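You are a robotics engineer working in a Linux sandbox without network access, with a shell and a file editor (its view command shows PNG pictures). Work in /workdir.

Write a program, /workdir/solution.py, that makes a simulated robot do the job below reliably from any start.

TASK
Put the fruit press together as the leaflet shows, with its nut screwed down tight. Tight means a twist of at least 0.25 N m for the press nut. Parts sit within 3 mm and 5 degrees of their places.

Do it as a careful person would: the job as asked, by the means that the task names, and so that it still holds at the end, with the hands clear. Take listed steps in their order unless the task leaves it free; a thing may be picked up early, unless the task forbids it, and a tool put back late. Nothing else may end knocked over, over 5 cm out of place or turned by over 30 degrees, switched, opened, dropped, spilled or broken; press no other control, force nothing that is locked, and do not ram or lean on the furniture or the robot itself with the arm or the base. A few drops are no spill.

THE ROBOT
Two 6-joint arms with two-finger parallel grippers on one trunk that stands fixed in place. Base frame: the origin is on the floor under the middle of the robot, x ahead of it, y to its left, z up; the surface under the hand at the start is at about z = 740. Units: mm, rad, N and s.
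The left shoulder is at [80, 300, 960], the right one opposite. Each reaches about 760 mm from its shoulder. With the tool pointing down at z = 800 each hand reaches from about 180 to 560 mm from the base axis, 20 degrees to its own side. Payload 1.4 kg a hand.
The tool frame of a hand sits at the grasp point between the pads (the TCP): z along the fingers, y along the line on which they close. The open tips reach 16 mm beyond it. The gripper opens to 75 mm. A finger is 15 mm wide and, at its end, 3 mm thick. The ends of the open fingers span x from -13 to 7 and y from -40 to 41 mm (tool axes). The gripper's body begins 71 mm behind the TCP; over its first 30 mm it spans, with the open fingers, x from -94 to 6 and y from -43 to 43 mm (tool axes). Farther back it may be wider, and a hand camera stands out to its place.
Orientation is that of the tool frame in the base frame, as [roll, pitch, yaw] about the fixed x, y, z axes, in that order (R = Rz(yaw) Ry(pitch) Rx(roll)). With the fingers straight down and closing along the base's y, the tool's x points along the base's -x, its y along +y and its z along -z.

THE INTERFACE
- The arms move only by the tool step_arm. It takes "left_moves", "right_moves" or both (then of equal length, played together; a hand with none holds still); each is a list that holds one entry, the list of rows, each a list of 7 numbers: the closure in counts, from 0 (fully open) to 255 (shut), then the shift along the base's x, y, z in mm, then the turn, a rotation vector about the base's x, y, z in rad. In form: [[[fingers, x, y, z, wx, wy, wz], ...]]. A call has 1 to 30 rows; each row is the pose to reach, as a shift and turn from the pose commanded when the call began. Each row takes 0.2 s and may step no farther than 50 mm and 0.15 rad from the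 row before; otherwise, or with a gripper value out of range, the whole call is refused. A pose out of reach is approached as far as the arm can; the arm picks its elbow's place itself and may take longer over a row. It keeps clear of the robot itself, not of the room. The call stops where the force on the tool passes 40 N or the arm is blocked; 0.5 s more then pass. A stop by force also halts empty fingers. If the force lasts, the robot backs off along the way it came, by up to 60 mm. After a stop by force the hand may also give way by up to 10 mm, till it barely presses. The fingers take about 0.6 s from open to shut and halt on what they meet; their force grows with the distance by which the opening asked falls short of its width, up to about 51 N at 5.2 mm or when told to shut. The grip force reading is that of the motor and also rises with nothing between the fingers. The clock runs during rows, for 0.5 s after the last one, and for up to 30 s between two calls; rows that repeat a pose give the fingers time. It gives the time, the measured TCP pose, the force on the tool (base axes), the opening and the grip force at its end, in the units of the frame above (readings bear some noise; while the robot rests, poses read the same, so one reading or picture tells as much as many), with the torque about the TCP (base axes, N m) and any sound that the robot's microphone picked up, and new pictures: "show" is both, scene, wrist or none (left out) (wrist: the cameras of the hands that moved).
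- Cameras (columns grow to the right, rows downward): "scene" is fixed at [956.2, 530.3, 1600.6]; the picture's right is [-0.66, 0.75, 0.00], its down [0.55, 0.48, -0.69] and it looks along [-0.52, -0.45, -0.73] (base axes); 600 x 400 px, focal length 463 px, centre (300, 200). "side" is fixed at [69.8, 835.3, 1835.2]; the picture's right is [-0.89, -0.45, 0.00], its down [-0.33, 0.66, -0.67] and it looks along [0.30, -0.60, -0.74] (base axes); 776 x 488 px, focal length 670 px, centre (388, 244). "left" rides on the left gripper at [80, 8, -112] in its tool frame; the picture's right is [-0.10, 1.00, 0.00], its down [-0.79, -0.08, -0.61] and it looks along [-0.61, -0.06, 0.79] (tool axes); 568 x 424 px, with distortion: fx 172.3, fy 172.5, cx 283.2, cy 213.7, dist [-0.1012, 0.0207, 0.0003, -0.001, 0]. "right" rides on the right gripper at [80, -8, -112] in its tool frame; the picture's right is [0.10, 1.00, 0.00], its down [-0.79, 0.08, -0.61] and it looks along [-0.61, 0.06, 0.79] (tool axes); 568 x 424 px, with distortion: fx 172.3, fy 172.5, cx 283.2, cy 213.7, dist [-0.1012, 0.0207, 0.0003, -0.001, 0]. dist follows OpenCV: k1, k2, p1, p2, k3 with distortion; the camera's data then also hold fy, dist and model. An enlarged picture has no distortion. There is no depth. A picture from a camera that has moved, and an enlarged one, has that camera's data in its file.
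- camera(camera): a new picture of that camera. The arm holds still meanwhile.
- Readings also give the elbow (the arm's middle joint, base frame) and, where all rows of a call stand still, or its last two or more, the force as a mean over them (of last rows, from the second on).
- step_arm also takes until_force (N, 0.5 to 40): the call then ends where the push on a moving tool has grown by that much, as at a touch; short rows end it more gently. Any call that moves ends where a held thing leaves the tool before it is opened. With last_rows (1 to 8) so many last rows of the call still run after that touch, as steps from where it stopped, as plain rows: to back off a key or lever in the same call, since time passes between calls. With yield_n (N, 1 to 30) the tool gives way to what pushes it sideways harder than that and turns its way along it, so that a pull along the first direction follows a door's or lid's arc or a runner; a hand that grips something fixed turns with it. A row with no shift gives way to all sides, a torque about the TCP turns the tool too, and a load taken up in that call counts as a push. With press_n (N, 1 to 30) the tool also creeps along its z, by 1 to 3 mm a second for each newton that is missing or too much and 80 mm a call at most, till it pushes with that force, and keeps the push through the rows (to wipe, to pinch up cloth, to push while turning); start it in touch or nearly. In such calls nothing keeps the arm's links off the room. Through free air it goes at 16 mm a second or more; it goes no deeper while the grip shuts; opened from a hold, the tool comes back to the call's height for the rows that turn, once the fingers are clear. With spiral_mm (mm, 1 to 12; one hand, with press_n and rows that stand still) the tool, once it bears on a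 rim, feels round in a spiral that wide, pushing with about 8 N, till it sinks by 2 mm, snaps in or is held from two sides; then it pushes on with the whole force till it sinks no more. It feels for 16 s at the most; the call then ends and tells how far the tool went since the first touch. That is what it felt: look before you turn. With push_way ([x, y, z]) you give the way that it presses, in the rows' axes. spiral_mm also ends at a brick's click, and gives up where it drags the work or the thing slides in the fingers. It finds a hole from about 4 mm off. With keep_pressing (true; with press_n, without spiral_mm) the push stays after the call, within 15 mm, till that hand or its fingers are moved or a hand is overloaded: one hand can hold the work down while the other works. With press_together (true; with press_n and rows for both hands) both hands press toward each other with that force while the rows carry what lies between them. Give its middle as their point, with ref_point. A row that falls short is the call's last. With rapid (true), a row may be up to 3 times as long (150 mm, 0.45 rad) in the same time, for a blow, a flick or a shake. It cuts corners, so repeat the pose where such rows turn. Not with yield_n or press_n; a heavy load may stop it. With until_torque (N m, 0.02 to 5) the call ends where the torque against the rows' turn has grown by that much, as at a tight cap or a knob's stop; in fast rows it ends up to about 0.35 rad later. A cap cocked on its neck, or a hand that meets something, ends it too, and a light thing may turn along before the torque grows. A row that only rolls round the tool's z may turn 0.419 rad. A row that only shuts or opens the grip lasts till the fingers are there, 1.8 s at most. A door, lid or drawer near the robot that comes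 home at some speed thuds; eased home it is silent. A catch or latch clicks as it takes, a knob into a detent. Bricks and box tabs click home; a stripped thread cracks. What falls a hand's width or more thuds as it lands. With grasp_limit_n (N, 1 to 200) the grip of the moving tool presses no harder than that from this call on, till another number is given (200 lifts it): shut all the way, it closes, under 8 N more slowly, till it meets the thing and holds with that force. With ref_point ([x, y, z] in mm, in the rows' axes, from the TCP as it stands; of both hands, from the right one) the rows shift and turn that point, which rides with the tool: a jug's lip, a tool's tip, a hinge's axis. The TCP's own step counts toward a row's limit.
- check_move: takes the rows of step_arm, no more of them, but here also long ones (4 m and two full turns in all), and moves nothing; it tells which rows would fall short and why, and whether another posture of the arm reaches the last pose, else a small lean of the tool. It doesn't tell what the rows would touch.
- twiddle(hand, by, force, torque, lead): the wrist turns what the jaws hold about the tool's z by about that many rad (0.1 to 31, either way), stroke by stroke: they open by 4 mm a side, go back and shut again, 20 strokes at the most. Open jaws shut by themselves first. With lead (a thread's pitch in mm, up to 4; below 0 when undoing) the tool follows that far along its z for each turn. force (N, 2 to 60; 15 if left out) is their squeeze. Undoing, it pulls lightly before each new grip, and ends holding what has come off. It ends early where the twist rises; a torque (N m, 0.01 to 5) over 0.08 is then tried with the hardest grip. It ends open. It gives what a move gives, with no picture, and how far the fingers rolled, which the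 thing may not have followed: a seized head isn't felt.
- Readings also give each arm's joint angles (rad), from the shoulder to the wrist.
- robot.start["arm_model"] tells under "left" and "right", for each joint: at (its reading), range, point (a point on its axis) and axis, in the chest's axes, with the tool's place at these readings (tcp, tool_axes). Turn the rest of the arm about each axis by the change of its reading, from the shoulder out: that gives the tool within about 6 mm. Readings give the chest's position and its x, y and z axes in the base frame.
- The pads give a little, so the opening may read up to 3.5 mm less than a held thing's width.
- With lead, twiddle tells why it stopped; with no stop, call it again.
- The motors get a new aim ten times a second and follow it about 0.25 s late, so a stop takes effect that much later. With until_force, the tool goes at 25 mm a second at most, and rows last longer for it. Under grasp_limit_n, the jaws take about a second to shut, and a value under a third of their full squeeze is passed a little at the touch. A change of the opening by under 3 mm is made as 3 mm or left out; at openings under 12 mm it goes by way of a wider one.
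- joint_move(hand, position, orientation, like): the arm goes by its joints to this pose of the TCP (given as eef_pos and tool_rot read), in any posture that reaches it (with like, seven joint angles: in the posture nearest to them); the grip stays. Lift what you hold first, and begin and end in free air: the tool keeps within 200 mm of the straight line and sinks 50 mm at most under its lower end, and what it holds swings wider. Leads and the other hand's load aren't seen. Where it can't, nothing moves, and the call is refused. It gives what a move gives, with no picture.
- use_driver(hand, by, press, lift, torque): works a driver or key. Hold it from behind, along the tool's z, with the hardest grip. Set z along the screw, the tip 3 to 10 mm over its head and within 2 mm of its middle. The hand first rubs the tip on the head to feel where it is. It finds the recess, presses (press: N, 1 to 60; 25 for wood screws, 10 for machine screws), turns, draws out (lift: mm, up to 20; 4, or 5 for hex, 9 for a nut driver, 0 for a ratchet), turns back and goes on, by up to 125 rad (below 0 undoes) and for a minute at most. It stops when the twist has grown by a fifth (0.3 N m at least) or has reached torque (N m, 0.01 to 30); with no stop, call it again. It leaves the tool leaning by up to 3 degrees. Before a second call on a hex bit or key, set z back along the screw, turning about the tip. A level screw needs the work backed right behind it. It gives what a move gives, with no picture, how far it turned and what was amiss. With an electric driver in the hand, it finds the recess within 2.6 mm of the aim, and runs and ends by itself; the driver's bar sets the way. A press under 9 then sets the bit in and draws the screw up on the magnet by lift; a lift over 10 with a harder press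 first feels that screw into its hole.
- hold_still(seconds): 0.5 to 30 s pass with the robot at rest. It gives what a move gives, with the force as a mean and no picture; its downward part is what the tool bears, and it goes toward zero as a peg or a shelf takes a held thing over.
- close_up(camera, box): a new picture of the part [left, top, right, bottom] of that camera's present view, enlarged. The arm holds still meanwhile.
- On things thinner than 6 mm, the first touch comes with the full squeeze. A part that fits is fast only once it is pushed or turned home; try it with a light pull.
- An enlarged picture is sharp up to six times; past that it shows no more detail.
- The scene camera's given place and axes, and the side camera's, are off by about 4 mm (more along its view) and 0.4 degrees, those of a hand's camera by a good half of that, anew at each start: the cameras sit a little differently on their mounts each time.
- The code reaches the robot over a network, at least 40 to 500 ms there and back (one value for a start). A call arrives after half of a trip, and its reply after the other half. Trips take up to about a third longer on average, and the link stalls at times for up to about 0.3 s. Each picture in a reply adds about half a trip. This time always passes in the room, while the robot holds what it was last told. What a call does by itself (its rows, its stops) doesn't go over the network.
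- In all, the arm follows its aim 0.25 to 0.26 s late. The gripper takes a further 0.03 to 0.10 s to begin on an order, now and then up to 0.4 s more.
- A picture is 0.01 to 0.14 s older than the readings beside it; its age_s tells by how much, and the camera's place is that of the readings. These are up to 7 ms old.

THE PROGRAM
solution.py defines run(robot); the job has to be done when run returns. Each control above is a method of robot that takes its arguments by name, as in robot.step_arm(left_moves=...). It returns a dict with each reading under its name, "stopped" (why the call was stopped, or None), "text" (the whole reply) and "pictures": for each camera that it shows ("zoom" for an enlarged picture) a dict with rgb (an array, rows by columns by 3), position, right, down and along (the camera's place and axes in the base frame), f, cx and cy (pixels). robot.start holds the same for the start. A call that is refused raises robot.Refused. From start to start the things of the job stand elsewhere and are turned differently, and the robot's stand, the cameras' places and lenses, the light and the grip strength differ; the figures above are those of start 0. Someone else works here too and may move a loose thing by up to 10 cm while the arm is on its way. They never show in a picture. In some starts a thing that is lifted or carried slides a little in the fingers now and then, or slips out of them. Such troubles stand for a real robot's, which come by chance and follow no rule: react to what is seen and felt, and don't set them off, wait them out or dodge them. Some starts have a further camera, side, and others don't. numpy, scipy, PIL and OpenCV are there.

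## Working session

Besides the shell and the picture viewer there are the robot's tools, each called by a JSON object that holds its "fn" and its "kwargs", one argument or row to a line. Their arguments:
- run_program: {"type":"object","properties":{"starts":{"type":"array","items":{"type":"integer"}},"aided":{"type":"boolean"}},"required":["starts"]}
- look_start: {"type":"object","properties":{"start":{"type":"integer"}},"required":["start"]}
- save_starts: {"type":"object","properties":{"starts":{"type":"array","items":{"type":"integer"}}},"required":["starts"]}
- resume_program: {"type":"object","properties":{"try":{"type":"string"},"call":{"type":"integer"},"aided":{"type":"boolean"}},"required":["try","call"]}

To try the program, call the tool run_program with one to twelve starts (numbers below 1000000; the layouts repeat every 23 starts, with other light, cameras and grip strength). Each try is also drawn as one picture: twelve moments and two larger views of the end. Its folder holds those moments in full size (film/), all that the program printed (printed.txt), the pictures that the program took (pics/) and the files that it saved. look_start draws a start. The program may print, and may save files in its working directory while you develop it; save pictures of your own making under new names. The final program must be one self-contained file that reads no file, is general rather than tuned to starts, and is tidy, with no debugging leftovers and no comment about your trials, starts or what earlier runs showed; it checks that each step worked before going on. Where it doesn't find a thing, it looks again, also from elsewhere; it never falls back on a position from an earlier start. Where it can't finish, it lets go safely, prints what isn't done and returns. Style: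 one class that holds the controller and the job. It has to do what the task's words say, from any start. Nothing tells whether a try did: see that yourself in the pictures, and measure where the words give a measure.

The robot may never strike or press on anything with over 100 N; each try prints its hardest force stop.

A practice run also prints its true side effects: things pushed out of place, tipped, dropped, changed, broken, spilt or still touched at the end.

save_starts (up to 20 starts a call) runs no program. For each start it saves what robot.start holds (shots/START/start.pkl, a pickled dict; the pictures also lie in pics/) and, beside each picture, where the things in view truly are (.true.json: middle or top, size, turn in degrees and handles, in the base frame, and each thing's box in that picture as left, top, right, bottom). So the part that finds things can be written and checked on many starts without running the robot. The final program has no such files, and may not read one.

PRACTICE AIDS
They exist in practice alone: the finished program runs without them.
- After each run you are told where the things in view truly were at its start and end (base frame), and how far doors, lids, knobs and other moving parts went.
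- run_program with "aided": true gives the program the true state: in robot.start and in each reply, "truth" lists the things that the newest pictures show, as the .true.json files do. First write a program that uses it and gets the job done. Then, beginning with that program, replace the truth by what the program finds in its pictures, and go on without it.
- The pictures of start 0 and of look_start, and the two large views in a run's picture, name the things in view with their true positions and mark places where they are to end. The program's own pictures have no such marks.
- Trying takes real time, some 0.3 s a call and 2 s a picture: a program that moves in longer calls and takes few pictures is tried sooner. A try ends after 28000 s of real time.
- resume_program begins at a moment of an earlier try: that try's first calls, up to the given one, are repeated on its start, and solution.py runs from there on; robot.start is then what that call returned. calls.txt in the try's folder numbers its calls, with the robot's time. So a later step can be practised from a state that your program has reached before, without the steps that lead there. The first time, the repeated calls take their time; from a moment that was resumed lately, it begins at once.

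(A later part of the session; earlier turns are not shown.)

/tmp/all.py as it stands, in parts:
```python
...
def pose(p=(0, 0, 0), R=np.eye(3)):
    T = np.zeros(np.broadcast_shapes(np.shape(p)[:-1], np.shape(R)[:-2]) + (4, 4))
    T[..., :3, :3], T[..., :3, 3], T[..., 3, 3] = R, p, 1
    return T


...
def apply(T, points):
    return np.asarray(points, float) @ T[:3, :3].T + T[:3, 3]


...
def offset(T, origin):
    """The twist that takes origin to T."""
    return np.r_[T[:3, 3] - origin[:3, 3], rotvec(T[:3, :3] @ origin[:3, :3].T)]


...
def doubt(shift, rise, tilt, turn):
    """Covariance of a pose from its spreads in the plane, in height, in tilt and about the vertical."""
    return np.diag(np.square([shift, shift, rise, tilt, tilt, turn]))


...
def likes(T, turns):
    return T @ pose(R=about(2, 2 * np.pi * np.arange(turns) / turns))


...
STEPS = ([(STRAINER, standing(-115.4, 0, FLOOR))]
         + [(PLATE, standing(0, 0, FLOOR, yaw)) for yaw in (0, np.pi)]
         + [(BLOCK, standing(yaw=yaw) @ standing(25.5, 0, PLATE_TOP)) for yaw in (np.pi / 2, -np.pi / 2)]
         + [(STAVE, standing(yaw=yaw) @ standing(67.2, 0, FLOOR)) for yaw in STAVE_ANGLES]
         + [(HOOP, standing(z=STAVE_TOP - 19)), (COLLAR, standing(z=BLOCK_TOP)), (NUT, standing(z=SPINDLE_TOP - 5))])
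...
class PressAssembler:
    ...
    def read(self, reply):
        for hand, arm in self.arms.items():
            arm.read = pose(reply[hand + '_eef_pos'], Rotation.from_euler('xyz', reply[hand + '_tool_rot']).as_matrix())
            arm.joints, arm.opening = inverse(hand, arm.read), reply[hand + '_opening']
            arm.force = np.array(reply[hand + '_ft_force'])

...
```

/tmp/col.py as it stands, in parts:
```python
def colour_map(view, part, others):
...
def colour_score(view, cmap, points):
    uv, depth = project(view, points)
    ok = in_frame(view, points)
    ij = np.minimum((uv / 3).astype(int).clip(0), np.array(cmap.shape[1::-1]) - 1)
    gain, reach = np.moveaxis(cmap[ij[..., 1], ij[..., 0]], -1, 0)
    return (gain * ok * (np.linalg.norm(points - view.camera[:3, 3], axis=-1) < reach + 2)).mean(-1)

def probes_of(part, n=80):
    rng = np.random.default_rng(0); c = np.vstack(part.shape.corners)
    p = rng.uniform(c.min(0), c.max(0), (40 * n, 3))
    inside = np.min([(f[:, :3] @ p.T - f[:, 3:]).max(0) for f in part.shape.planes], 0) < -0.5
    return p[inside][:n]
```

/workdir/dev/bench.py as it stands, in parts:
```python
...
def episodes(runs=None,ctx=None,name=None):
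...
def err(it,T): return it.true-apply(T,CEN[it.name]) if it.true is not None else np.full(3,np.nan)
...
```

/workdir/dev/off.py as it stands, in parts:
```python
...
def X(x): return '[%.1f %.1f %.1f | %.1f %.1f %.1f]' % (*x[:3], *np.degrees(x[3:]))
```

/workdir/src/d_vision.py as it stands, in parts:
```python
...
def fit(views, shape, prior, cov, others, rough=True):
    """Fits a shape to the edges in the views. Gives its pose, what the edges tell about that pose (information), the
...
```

```bash
cd /workdir; cat > dev/h3.py <<'E'
exec(open('/workdir/dev/bench.py').read()); exec(open('/tmp/col.py').read())
for it in episodes(sys.argv[1].split(','),ctx='sits'):
    base=[T for n,T in it.others if n=='BASE'][0]
    places=[base@p for k,p in STEPS if k is it.part]
    S=min((L for T in places for L in likes(T,it.part.fits)),key=lambda T:np.linalg.norm(offset(T,it.prior)*[1,1,1,50,50,50]))
    pr=probes_of(it.part,200); maps=[colour_map(v,it.part,it.shapes) for v in it.seen]
    def test(S):
        f=fit(it.seen,it.part.shape,S,doubt(1.2,1,.015,.025),it.shapes)
        x=offset(f.pose@pose(it.part.middle),S@pose(it.part.middle))
        return 'sup %.2f n %3d col %s x %s'%(f.support,f.count,np.array([float(colour_score(v,m,apply(f.pose,pr))) for v,m in zip(it.seen,maps)]),X(x)),f
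    s,f=test(S); line='%-8s %s %s true-nom %s'%(it.name,it.views[0][0],s,err(it,S).round(1))
    if it.name=='STAVE':
        free=[T for T in places if np.linalg.norm((T-S)[:3,3])>5 and all(np.linalg.norm((T-O)[:3,3])>15 for n,O in it.others if n=='STAVE')]
        if free: line+=' || ABSENT '+test(min(free,key=lambda T:np.linalg.norm((T-S)[:3,3])))[0][:32]
    print(line,flush=True)
E
(python dev/h3.py 009_start0,009_start1,019_start6 >/tmp/a.txt & python dev/h3.py 019_start2,019_start3,019_start8,019_start13 > /tmp/b.txt; wait); cat /tmp/a.txt /tmp/b.txt | sort -s -k1,1 | sed 's/  */ /g' | cut -c1-170
```

```text
BLOCK 35 sup 0.65 n 246 col [0.06 0.28] x [1.0 1.3 -0.9 | -0.2 0.1 0.3] true-nom [1.2 1.7 0. ]
BLOCK 40 sup 0.68 n 217 col [0.1 0.28] x [1.8 1.3 -0.9 | -0.1 -0.1 0.3] true-nom [1.2 1.7 0. ]
BLOCK 37 sup 0.65 n 204 col [0.19 0.31] x [0.3 -0.5 -0.7 | 0.3 0.1 -0.2] true-nom [ 1.3 -0.3 0. ]
BLOCK 42 sup 0.56 n 235 col [0.11 0.29] x [0.4 -1.1 -0.4 | 0.6 -0.3 -0.3] true-nom [ 1.3 -0.3 -0. ]
BLOCK 33 sup 0.61 n 271 col [-0.16 0.23] x [0.6 -0.4 -0.8 | -0.2 0.0 -0.0] true-nom [ 1. -0.5 0. ]
BLOCK 38 sup 0.66 n 233 col [-0.14 0.35] x [0.2 0.4 -0.6 | 0.3 -0.0 -0.6] true-nom [-0.1 0.5 0. ]
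BLOCK 33 sup 0.69 n 212 col [0.16 0.28] x [0.7 1.0 -0.7 | 0.5 -0.1 0.1] true-nom [ 1.2 1. -0. ]
BLOCK 38 sup 0.65 n 227 col [0.11 0.25] x [0.5 0.1 -0.8 | 0.2 -0.2 -0.1] true-nom [0.1 1. 0. ]
BLOCK 33 sup 0.68 n 250 col [0.09 0.29] x [1.5 0.6 -0.9 | -0.3 0.1 0.2] true-nom [ 1.1 0.5 -0. ]
BLOCK 38 sup 0.69 n 205 col [0.16 0.27] x [1.3 0.8 -0.9 | -0.3 0.1 0.1] true-nom [1. 0.5 0. ]
BLOCK 41 sup 0.73 n 154 col [0.19 0.44] x [0.9 -0.8 0.2 | 0.3 0.4 -0.7] true-nom [ 1. -0.6 0. ]
BLOCK 46 sup 0.65 n 236 col [0.11 0.26] x [1.0 -0.6 -0.7 | 0.5 -0.1 -0.6] true-nom [ 1. -0.6 -0. ]
BLOCK 35 sup 0.59 n 262 col [-0.14 0.25] x [1.6 1.5 -1.0 | -0.3 -0.1 -0.3] true-nom [1. 1.4 0. ]
BLOCK 40 sup 0.60 n 261 col [-0.15 0.29] x [0.4 1.2 -0.9 | -0.2 -0.2 -0.1] true-nom [-0. 1.4 -0. ]
BLOCK 45 sup 0.66 n 229 col [-0.12 0.23] x [1.1 -0.2 -0.8 | 0.3 -0.1 -0.3] true-nom [1. 0.4 0. ]
BLOCK 33 sup 0.65 n 160 col [-0.04 0.2 ] x [1.3 -0.3 -0.4 | -0.0 0.3 -0.3] true-nom [ 1.1 -0.9 0. ]
BLOCK 38 sup 0.64 n 175 col [-0.04 0.2 ] x [0.1 -0.9 -0.3 | 0.1 -0.6 -0.4] true-nom [ 0. -0.9 -0. ]
COLLAR 126 sup 0.69 n 197 col [0.37 0.63] x [-0.9 0.5 0.4 | -0.1 0.3 0.0] true-nom [-0.9 0.6 -0. ]
HOOP 98 sup 0.63 n 324 col [0.34 0.3 ] x [-1.8 1.0 -1.0 | -0.9 -0.1 0.0] true-nom [-1.8 3.2 -0.5]
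HOOP 93 sup 0.57 n 419 col [0.59 0.21] x [1.5 -2.1 0.7 | -0.4 0.0 0.3] true-nom [ 2. -3. -0.5]
HOOP 121 sup 0.57 n 335 col [0.27 0.12] x [-1.5 0.3 0.1 | -0.6 -1.1 -0.0] true-nom [-1.9 0.6 -0.5]
NUT 131 sup 0.73 n 226 col [-0.03 -0.25] x [0.0 0.3 0.1 | -0.2 0.3 -0.1] true-nom [nan nan nan]
PLATE 23 sup 0.79 n 319 col [0.6 0.73] x [0.9 0.9 -0.7 | -0.0 0.6 0.2] true-nom [ 0.7 1.2 -0. ]
PLATE 30 sup 0.79 n 353 col [0.49 0.62] x [-0.8 0.4 -0.5 | -0.1 -0.6 -0.8] true-nom [-0.3 0.2 -0. ]
PLATE 23 sup 0.73 n 138 col [0. 0.71] x [0.8 0.5 -0.2 | -0.2 0.2 -0.4] true-nom [0.8 1.2 0. ]
PLATE 32 sup 0.74 n 313 col [0.52 0.66] x [0.7 -0.8 -0.4 | 0.1 -0.5 0.1] true-nom [ 0.8 -0.8 -0. ]
PLATE 23 sup 0.74 n 295 col [0.51 0.72] x [0.7 -0.0 -0.9 | 0.1 0.6 0.4] true-nom [ 0.4 -0. -0. ]
PLATE 28 sup 0.75 n 312 col [0.4 0.72] x [-0.4 0.6 -0.6 | 0.0 -0.0 0.2] true-nom [-0.6 1.1 -0. ]
PLATE 23 sup 0.78 n 322 col [0.6 0.49] x [1.8 1.2 -0.6 | 0.0 -0.5 0.7] true-nom [ 1.6 1.4 -0. ]
PLATE 28 sup 0.71 n 118 col [0. 0.51] x [0.3 -0.8 -0.3 | 0.4 -0.0 0.1] true-nom [ 0.6 -0.5 0. ]
PLATE 23 sup 0.78 n 338 col [0.54 0.48] x [1.5 0.7 -0.7 | 0.1 -0.2 0.0] true-nom [ 1.5 0.9 -0. ]
PLATE 28 sup 0.79 n 309 col [0.48 0.72] x [-0.3 0.5 -0.7 | -0.0 -0.2 0.0] true-nom [-0.5 0. 0. ]
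PLATE 29 sup 0.78 n 333 col [0.59 0.48] x [0.4 -0.9 -0.5 | -0.0 -0.8 -0.0] true-nom [ 0.5 -1.1 0. ]
PLATE 36 sup 0.78 n 330 col [0.59 0.63] x [-0.3 0.1 -0.6 | 0.1 -0.7 0.2] true-nom [-0.5 -0.1 -0. ]
PLATE 25 sup 0.77 n 262 col [0.35 0.44] x [0.6 0.7 -0.4 | -0.1 -0.1 0.1] true-nom [0.5 0.8 0. ]
PLATE 30 sup 0.77 n 294 col [0.43 0.71] x [0.4 1.3 -0.5 | 0.2 0.2 -0.3] true-nom [ 0.5 0.9 -0. ]
PLATE 23 sup 0.78 n 116 col [0. 0.71] x [1.6 0.3 -0.5 | -0.2 0.3 -0.1] true-nom [ 1.6 -0.5 0. ]
PLATE 28 sup 0.75 n 133 col [0. 0.74] x [0.4 0.4 -0.4 | 0.0 0.0 0.0] true-nom [ 0.6 -0.3 -0. ]
STAVE 45 sup 0.62 n 142 col [0.14 0.59] x [0.4 -0.8 0.2 | 0.2 0.0 -0.3] true-nom [ 0.3 -0.6 0. ] || ABSENT sup 0.23 n 171 col [-0.06 -0.21]
STAVE 50 sup 0.78 n 130 col [0.6 0.38] x [0.2 -0.2 0.4 | 0.1 0.1 0.5] true-nom [ 0.3 -0.1 -0. ] || ABSENT sup 0.33 n 154 col [ 0.47 -0.28]
STAVE 55 sup 0.62 n 156 col [0.31 0.48] x [-0.1 0.1 0.5 | 0.1 0.0 -0.9] true-nom [-0.3 -0.2 -0. ] || ABSENT sup 0.29 n 178 col [-0.17 -0.17]
STAVE 60 sup 0.72 n 137 col [0.12 0.48] x [-0.0 -0.0 0.6 | 0.3 0.3 0.2] true-nom [ 0.7 0.5 -0. ] || ABSENT sup 0.26 n 131 col [-0.29 -0.25]
STAVE 65 sup 0.82 n 125 col [0.3 0.53] x [-0.0 0.3 0.6 | 0.1 -0.0 0.1] true-nom [ 0.2 0.4 -0. ] || ABSENT sup 0.23 n 142 col [-0.33 -0.4 ]
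STAVE 70 sup 0.69 n 163 col [0.32 0.44] x [0.0 0.0 0.8 | -0.1 -0.0 -0.4] true-nom [ 0.2 -0. 0. ] || ABSENT sup 0.33 n 166 col [-0.28 -0.41]
STAVE 75 sup 0.75 n 157 col [0.58 0.59] x [0.1 -0.1 0.8 | 0.0 0.1 -0.1] true-nom [ 0.7 -0.2 -0. ] || ABSENT sup 0.38 n 141 col [ 0.14 -0.35]
STAVE 80 sup 0.76 n 148 col [0.16 0.59] x [-0.1 0.2 0.6 | 0.1 -0.0 -0.1] true-nom [-0.3 0.5 -0. ] || ABSENT sup 0.21 n 157 col [-0.42 -0.39]
STAVE 85 sup 0.74 n 101 col [0.16 0.2 ] x [-0.1 -0.3 0.3 | 0.2 -0.1 0.2] true-nom [ 0.1 -0.6 -0. ] || ABSENT sup 0.14 n 51 col [-0.3 -0.26]
STAVE 90 sup 0.77 n 101 col [-0.04 0.16] x [-0.2 0.1 0.6 | -0.0 0.0 -0.2] true-nom [ 0.1 -0.1 0. ]
STAVE 47 sup 0.74 n 138 col [0.54 0.63] x [0.4 -0.2 0.5 | -0.0 -0.1 -0.1] true-nom [ 0.4 -0.5 -0. ] || ABSENT sup 0.24 n 190 col [-0.72 0.08]
STAVE 43 sup 0.62 n 147 col [0.24 0.62] x [-0.3 1.1 0.7 | -1.0 -0.3 0.4] true-nom [ 0.1 -0.9 -0. ] || ABSENT sup 0.33 n 137 col [-0.13 -0.27]
STAVE 48 sup 0.74 n 135 col [0.35 0.42] x [0.2 0.1 0.5 | -0.2 0.1 0.2] true-nom [ 0. 0.7 -0. ] || ABSENT sup 0.28 n 133 col [ 0.02 -0.21]
STAVE 53 sup 0.58 n 154 col [0.27 0.39] x [0.5 -0.1 0.5 | -0.2 0.2 -0.6] true-nom [ 0.5 -0.4 0. ] || ABSENT sup 0.31 n 122 col [-0.08 -0.18]
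STAVE 58 sup 0.71 n 156 col [0.62 0.5 ] x [0.4 -0.3 0.2 | 0.2 0.0 0.2] true-nom [ 0.4 0.3 -0. ] || ABSENT sup 0.32 n 134 col [ 0.42 -0.23]
STAVE 63 sup 0.71 n 139 col [0.25 0.52] x [-0.5 -0.1 0.5 | 0.1 0.1 0.5] true-nom [-0.2 0.2 0. ] || ABSENT sup 0.30 n 118 col [-0.18 -0.34]
STAVE 68 sup 0.75 n 119 col [0.35 0.41] x [0.1 0.2 0.3 | -0.1 0.1 0.4] true-nom [ 0. -0.2 -0. ] || ABSENT sup 0.35 n 164 col [ 0.16 -0.33]
STAVE 73 sup 0.80 n 130 col [0.13 0.61] x [0.1 -0.1 0.5 | -0.1 -0.0 -0.1] true-nom [ 0.5 -0.3 -0. ] || ABSENT sup 0.29 n 131 col [-0.09 -0.38]
STAVE 78 sup 0.72 n 120 col [0.02 0.52] x [0.1 0.1 0.4 | 0.2 0.1 0.4] true-nom [ 0.4 0.4 -0. ] || ABSENT sup 0.36 n 133 col [-0.28 -0.29]
STAVE 83 sup 0.65 n 95 col [0.11 0.19] x [0.0 0.9 0.5 | 0.2 -0.0 -0.2] true-nom [-0.1 0.3 0. ] || ABSENT sup 0.13 n 112 col [-0.24 -0.3 ]
STAVE 88 sup 0.75 n 123 col [-0.12 0.19] x [0.3 -0.2 0.4 | 0.1 -0.0 -0.0] true-nom [-0.2 -0.1 0. ]
STAVE 43 sup 0.61 n 187 col [0.15 0.62] x [-0.1 -0.7 -0.2 | 0.3 -0.4 -0.1] true-nom [ 0.2 0.1 -0. ] || ABSENT sup 0.29 n 194 col [-0.05 -0.21]
STAVE 48 sup 0.70 n 121 col [0.58 0.37] x [0.3 -0.0 0.4 | -0.2 0.0 0.5] true-nom [0.1 0.6 0. ] || ABSENT sup 0.29 n 123 col [ 0.39 -0.24]
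STAVE 53 sup 0.59 n 158 col [0.29 0.43] x [0.4 -0.1 0.2 | 0.1 0.2 -0.8] true-nom [ 0.7 -0.5 0. ] || ABSENT sup 0.30 n 190 col [-0.17 -0.16]
STAVE 58 sup 0.78 n 122 col [0.1 0.46] x [0.4 -0.1 0.4 | -0.0 0.2 0.5] true-nom [0.4 0.3 0. ] || ABSENT sup 0.29 n 141 col [-0.28 -0.21]
STAVE 63 sup 0.74 n 113 col [0.28 0.52] x [-0.0 0.1 0.3 | 0.1 0.0 -0.0] true-nom [-0.1 0.2 0. ] || ABSENT sup 0.23 n 148 col [-0.28 -0.33]
STAVE 68 sup 0.72 n 143 col [0.29 0.42] x [0.0 -0.3 0.4 | 0.1 0.1 0.2] true-nom [ 0.2 -0.2 -0. ] || ABSENT sup 0.40 n 175 col [-0.51 -0.34]
STAVE 73 sup 0.70 n 141 col [0.49 0.44] x [0.2 0.1 0.5 | 0.0 0.1 0.4] true-nom [ 0.7 -0.3 0. ] || ABSENT sup 0.27 n 160 col [ 0.12 -0.29]
STAVE 78 sup 0.74 n 115 col [0.14 0.52] x [0.0 -0.1 0.1 | 0.2 0.0 -1.2] true-nom [0.4 0.4 0. ] || ABSENT sup 0.24 n 150 col [-0.44 -0.29]
STAVE 83 sup 0.77 n 105 col [0.17 0.61] x [0.1 -0.0 0.4 | 0.0 -0.1 -0.4] true-nom [-0. 0.3 -0. ] || ABSENT sup 0.25 n 113 col [-0.41 -0.39]
STAVE 88 sup 0.80 n 96 col [-0. 0.13] x [0.2 0.1 0.4 | 0.1 0.0 0.2] true-nom [-0.1 -0.1 0. ]
STAVE 51 sup 0.72 n 155 col [0.48 0.68] x [0.1 -0.3 0.6 | 0.1 -0.2 -0.0] true-nom [0.1 0.1 0. ] || ABSENT sup 0.29 n 184 col [-0.73 0.22]
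STAVE 56 sup 0.67 n 49 col [0. 0.27] x [0.3 -0.1 -0.1 | 0.0 -0.0 0.2] true-nom [0.1 0.6 0. ] || ABSENT sup 0.33 n 109 col [-0.28 -0.18]
STAVE 61 sup 0.73 n 149 col [0.17 0.38] x [0.4 0.1 0.4 | 0.5 -0.3 0.5] true-nom [ 0.5 -0.5 0. ] || ABSENT sup 0.24 n 157 col [-0.4 -0.19]
STAVE 66 sup 0.59 n 73 col [0.23 0.35] x [-0.2 -0.4 0.1 | 0.2 0.0 0.1] true-nom [-0.5 0.2 0. ] || ABSENT sup 0.25 n 129 col [-0.01 -0.02]
STAVE 71 sup 0.64 n 126 col [0.29 0.47] x [0.2 -0.4 0.4 | 0.0 0.2 0.7] true-nom [-0. 0.1 -0. ] || ABSENT sup 0.31 n 160 col [ 0.03 -0.24]
STAVE 50 sup 0.59 n 112 col [0.24 0.63] x [-0.2 0.6 0.5 | -0.3 0.0 -0.5] true-nom [0.1 0. 0. ] || ABSENT sup 0.34 n 167 col [-0.04 0.01]
STAVE 55 sup 0.69 n 120 col [0.36 0.43] x [0.3 0.1 0.5 | -0.1 -0.0 0.7] true-nom [ 0.1 0.6 -0. ] || ABSENT sup 0.29 n 164 col [-0.14 -0.23]
STAVE 60 sup 0.56 n 122 col [0.23 0.35] x [-0.0 -0.1 0.4 | -0.2 0.0 0.2] true-nom [ 0.5 -0.5 -0. ] || ABSENT sup 0.25 n 142 col [-0.13 -0.21]
STAVE 65 sup 0.70 n 141 col [0.62 0.44] x [-0.2 -0.3 0.6 | -0.3 -0.0 -1.1] true-nom [ 0.4 0.2 -0. ] || ABSENT sup 0.32 n 149 col [ 0.36 -0.21]
STAVE 70 sup 0.76 n 123 col [0.25 0.53] x [-0.1 0.1 0.6 | 0.1 0.3 -0.0] true-nom [-0.1 0.1 -0. ] || ABSENT sup 0.26 n 118 col [-0.31 -0.34]
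STAVE 43 sup 0.52 n 96 col [-0.01 0.23] x [3.1 2.3 0.7 | -0.2 1.6 -0.2] true-nom [11.2 3.7 0. ] || ABSENT sup 0.28 n 171 col [-0.48 -0.23]
STAVE 53 sup 0.81 n 78 col [0.28 0.14] x [0.1 -0.2 0.2 | -0.2 0.0 0.2] true-nom [ 0.2 -1.3 0. ] || ABSENT sup 0.21 n 147 col [-0.92 -0.15]
STAVE 58 sup 0.80 n 63 col [0.13 0.12] x [0.1 -0.3 0.4 | -0.1 0.1 0.1] true-nom [ 0.2 -0.3 0. ] || ABSENT sup 0.19 n 132 col [-0.89 -0.09]
STAVE 63 sup 0.74 n 129 col [0.55 0.61] x [0.6 -0.0 0.4 | -0.0 -0.1 0.4] true-nom [ 0.2 -1.3 -0. ] || ABSENT sup 0.25 n 142 col [-0.39 -0.24]
STAVE 68 sup 0.79 n 96 col [0.16 0.43] x [0.3 -0.4 0.2 | -0.2 -0.0 0.3] true-nom [ 0.1 -0.8 0. ] || ABSENT sup 0.31 n 181 col [-0.27 -0.19]
STAVE 73 sup 0.79 n 130 col [0.26 0.51] x [0.3 0.2 0.4 | 0.0 0.2 -0.3] true-nom [ 0.7 -0.8 -0. ] || ABSENT sup 0.20 n 176 col [-0.58 -0.19]
STAVE 78 sup 0.70 n 121 col [0.41 0.43] x [-0.2 -0.1 0.3 | -0.1 0.1 0.5] true-nom [-0.5 -0.1 0. ] || ABSENT sup 0.24 n 189 col [-0.36 -0.17]
STAVE 83 sup 0.69 n 119 col [0.31 0.55] x [-0.3 -0.1 0.7 | -0.0 -0.1 -0.1] true-nom [-0. -0.2 0. ] || ABSENT sup 0.33 n 184 col [-0.15 -0.42]
STAVE 88 sup 0.77 n 137 col [0.25 0.56] x [-0.4 0.0 0.3 | -0.2 0.1 -0.3] true-nom [ 0.2 -0.6 -0. ] || ABSENT sup 0.26 n 183 col [-0.74 -0.44]
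STAVE 93 sup 0.80 n 136 col [0.58 0.67] x [-0.2 -0.1 1.1 | -0.1 0.1 0.3] true-nom [0.7 0.3 0. ] || ABSENT sup 0.35 n 197 col [-0.08 -0.29]
STAVE 98 sup 0.59 n 137 col [0.35 0.41] x [0.1 -0.2 0.3 | 0.1 0.2 0.2] true-nom [ 0.5 0. -0. ] || ABSENT sup 0.33 n 111 col [-0.18 -0.21]
STAVE 103 sup 0.72 n 37 col [0. 0.32] x [0.1 -0.1 0.3 | -0.0 0.1 0.0] true-nom [ 0. -0. 0.] || ABSENT sup 0.48 n 72 col [ 0. -0.15]
STAVE 108 sup 0.68 n 98 col [0.36 0.16] x [0.0 -0.1 0.4 | 0.2 0.2 0.1] true-nom [-0. -0.5 -0. ]
STAVE 113 sup 0.63 n 112 col [0.28 0.31] x [-0.0 0.4 0.3 | -0.1 0.1 0.1] true-nom [-0. 0.5 0. ]
STRAINER 18 sup 0.72 n 119 col [-0.67 0.43] x [-0.4 -0.9 1.3 | -0.1 0.9 1.3] true-nom [nan nan nan]
STRAINER 18 sup 0.81 n 86 col [0.35 0.47] x [-0.3 -0.1 1.2 | -0.1 0.8 0.2] true-nom [nan nan nan]
STRAINER 18 sup 0.71 n 122 col [-0.8 0.48] x [-0.2 -0.3 0.9 | 0.2 0.5 0.1] true-nom [nan nan nan]
STRAINER 18 sup 0.80 n 107 col [0.01 0.47] x [-0.4 -0.1 1.8 | -0.1 1.0 0.5] true-nom [nan nan nan]
STRAINER 18 sup 0.76 n 92 col [-0.68 0.48] x [0.0 -0.4 1.0 | 0.1 0.2 0.2] true-nom [nan nan nan]
STRAINER 24 sup 0.80 n 118 col [0.16 0.44] x [-0.5 -0.1 1.7 | -0.1 1.6 -0.5] true-nom [nan nan nan]
STRAINER 20 sup 0.71 n 122 col [-0.79 0.48] x [-0.6 -0.2 1.2 | 0.1 1.4 0.8] true-nom [nan nan nan]
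STRAINER 18 sup 0.79 n 95 col [0.09 0.53] x [0.1 0.2 0.9 | -0.0 0.4 -0.1] true-nom [nan nan nan]
```

```bash
cd /workdir; ls -t /tmp/*.py | head -20; grep -l "RACK" /tmp/*.py dev/*.py; cat dev/v5.py dev/fake.py; cat dev/y3.py | head -60
```

```text
/tmp/all.py
/tmp/h2.py
/tmp/col.py
/tmp/e.py
/tmp/g.py
/tmp/a.py
/tmp/res.py
/tmp/a.py
/tmp/all.py
dev/u9.py
exec(open('/workdir/dev/off.py').read())
# offline dry run of the planner on surveyed layouts
def dry(J,s,verbose):
    B=J.base.pose; have=[t.part for t in J.things]; out=[]
    if not any(p is NUT for p in have): J.add(NUT,B@standing(-125,400,0,1.57))
    if not any(p is STRAINER for p in have): J.add(HOLDER,B@standing(-120,230,0,.2)); J.add(STRAINER,B@standing(-120,230,8,.2))
    for n,(part,place) in enumerate(STEPS):
        for k in range(3):
            t=time.time()
            try: plan=J.choose(part,[p for o,p in STEPS[n:] if o is part])
            except Exception as e: out.append(f'\n   {n} {part.name} FAIL {e} {time.time()-t:.0f}s\n'); [x for x in J.things if x.part is part and not x.placed][0].placed=True; break
            G=plan.tool; lean=np.degrees(np.arctan2(-G[2,0],-G[2,2]))
            out.append(f'{part.name[:3]}{"" if plan.final else "*"}:{plan.hand[0]}{plan.merit:.1f}/{lean:.0f}/{plan.width}'+(f'({time.time()-t:.0f}s)' if time.time()-t>3 else ''))
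            if verbose: print(n,out[-1],P(plan.start),P(B@plan.end),apply(G,PAD),time.time()-t)
            plan.thing.pose=B@plan.end; J.working=plan.hand
            if plan.final: plan.thing.placed=True; break
    print(s,' '.join(out),flush=True)
if __name__=='__main__':
  for s in sys.argv[1].split(','): dry(job_of('008_start'+s),s,len(sys.argv)>2)
# crude stand-in robot: perfect arm, blank pictures; only to catch syntax / shape errors
import pickle,sys,os
src=open('/workdir/solution.py').read(); exec(compile(src,'solution.py','exec'))
class Fake:
    class Refused(Exception): pass
    def __init__(s,n):
        s.start=pickle.load(open(f'/workdir/shots/{n}/start.pkl','rb')); s.r={k:v for k,v in s.start.items() if k!='pictures'}; s.r['text']=''
        s.T={h:pose(s.r[h+'_eef_pos'],Rotation.from_euler('xyz',s.r[h+'_tool_rot']).as_matrix()) for h in SIDE}
    def rep(s):
        for h in SIDE: s.r[h+'_eef_pos']=s.T[h][:3,3]; s.r[h+'_tool_rot']=Rotation.from_matrix(s.T[h][:3,:3]).as_euler('xyz')
        return dict(s.r)
    def joint_move(s,hand,position,orientation): s.T[hand]=pose(position,Rotation.from_euler('xyz',orientation).as_matrix()); return s.rep()
    def step_arm(s,**kw):
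        for h in SIDE:
            if h+'_moves' in kw: row=kw[h+'_moves'][0][-1]; s.T[h]=twist(s.T[h],np.array(row[1:])); s.r[h+'_opening']=75*(1-row[0]/255); s.r['clock']+=.2*len(kw[h+'_moves'][0])+.7
        return s.rep()
    def close_up(s,camera,box): return dict(s.rep(),pictures={'zoom':s.start['pictures'][camera]})
os.makedirs('/tmp/fake',exist_ok=True); os.chdir('/tmp/fake')
PressAssembler.learn0=PressAssembler.learn
def learn(self,*a): self.learn0(*a); return True
PressAssembler.learn=learn
run(Fake(int(sys.argv[1])))
exec(open('/workdir/dev/off.py').read())
def explore(J,thing,skews=(0,),places=(-36,-31,-22,0,22,31,36),heights=(42,48,54),top=4,leans=range(-70,86,5)):
    obst=J.obstacles(thing); balls=gripper_balls(24+14)
    for hand in SIDE:
      for skew in skews:
        rows=[]
        for yaw,lean,y,h in product((-np.pi/2,np.pi/2),np.radians(leans),places,heights):
            R=tool_turn(yaw+np.radians(skew),lean); rows.append((pose(np.r_[(0,y)-(R@PAD)[:2],h-(FINGERTIP@R.T)[:,2].min()],R),np.degrees(yaw),np.degrees(lean),y,h))
        G=np.array([r[0] for r in rows]); stops=[shifted(thing.pose@G,s*UP) for s in (0,40)]
        spare=np.min([J.room(hand,J.posture_for(hand,T)) for T in stops],0); ok=np.nonzero(spare>0)[0]
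        if not len(ok): continue
        clear=np.min([clearance(placed_balls(T[ok],balls),balls[:,3],obst,8) for T in stops],0)
        best=sorted([(min(spare[i]/0.2,1)+1.5*min(c/5,1),spare[i],c,*rows[i][1:]) for i,c in zip(ok,clear)],key=lambda r:-r[0])
        for b in best[:top]: print(' ',hand,'skew',skew,'score %.2f spare %.2f clear %.1f yaw %.0f lean %.0f y %d h %d'%b)
for s in (8,11):
    J=job_of('008_start%d'%s)
    for t in J.things:
        if t.part is BLOCK: print(s,P(t.pose)); explore(J,t,(0,-15,15,-30,30,-45,45),top=2)
```

```bash
cd /workdir; grep -h -A14 "take {strainer" runs/019_start[238]/log.txt | grep -o "open [0-9.]*" | tr '\n' ' '; for k in stave block "half plate" hoop "collar" nut; do echo; echo -n "$k: "; grep -h -A2 "put {$k" runs/019_start*/log.txt | grep -o "open [0-9.]*" | sort | uniq -c | tr '\n' ' '; done; python dev/y3.py | grep -A40 "^11" | head -40; ls runs/019_start2/pics | sed -n 14,22p
```

```text
open 17.0 open 17.0 open 17.0 open 3.0 open 3.0 open 75.0 open 16.8 open 16.8 open 16.8 open 16.8 open 3.2 open 3.2 open 16.9 open 16.9 open 16.9 open 16.9 open 16.9 open 2.9 open 2.9 
stave:       2 open 31.7       3 open 32.0      15 open 8.9      18 open 9.0       2 open 9.2 
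block:       2 open 23.0       1 open 23.2       4 open 23.3       4 open 23.4 
half plate:       1 open 23.3       2 open 33.0       2 open 33.1       1 open 33.2       2 open 33.3       3 open 5.9 
hoop:       1 open 12.9       1 open 13.3       1 open 13.7 
collar:       1 open 34.6 
nut:       1 open 33.5 11 [731.3 235.7 740.0 y-11.4 t0.0]
  left skew -30 score -5.04 spare 0.20 clear -20.1 yaw 90 lean 75 y 36 h 42
  left skew -30 score -5.09 spare 0.19 clear -20.1 yaw 90 lean 75 y 31 h 42
  left skew -45 score 1.63 spare 0.21 clear 2.1 yaw 90 lean 60 y -36 h 54
  left skew -45 score 0.45 spare 0.22 clear -1.8 yaw 90 lean 60 y -36 h 48
  left skew 45 score 2.50 spare 0.34 clear 5.1 yaw -90 lean 70 y -36 h 54
  left skew 45 score 2.50 spare 0.32 clear 5.1 yaw -90 lean 70 y -31 h 54
11 [578.9 311.6 740.0 y166.8 t0.0]
  left skew 0 score 2.50 spare 0.21 clear 8.0 yaw -90 lean 5 y 36 h 42
  left skew 0 score 2.50 spare 0.23 clear 8.0 yaw -90 lean 10 y 22 h 42
  left skew -15 score 2.50 spare 0.24 clear 8.0 yaw -90 lean 10 y 22 h 42
  left skew -15 score 2.50 spare 0.22 clear 8.0 yaw -90 lean 10 y 22 h 48
  left skew 15 score 2.50 spare 0.23 clear 5.8 yaw -90 lean -25 y 36 h 54
  left skew 15 score 2.50 spare 0.24 clear 5.5 yaw -90 lean -20 y 31 h 48
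  left skew -30 score 2.50 spare 0.25 clear 8.0 yaw -90 lean 10 y 22 h 42
  left skew -30 score 2.50 spare 0.22 clear 8.0 yaw -90 lean 10 y 22 h 48
  left skew 30 score 2.50 spare 0.24 clear 5.1 yaw -90 lean -25 y -36 h 54
  left skew 30 score 2.50 spare 0.28 clear 5.0 yaw -90 lean -25 y -31 h 54
  left skew -45 score 2.50 spare 0.25 clear 8.0 yaw -90 lean 10 y 22 h 42
  left skew -45 score 2.50 spare 0.23 clear 8.0 yaw -90 lean 10 y 22 h 48
  left skew 45 score 2.50 spare 0.25 clear 5.0 yaw -90 lean -25 y -36 h 54
  left skew 45 score 2.50 spare 0.24 clear 5.0 yaw -90 lean -25 y -31 h 54
014_zoom.png
016_zoom.json
016_zoom.png
019_zoom.json
019_zoom.png
020_zoom.json
020_zoom.png
025_zoom.json
025_zoom.png
```

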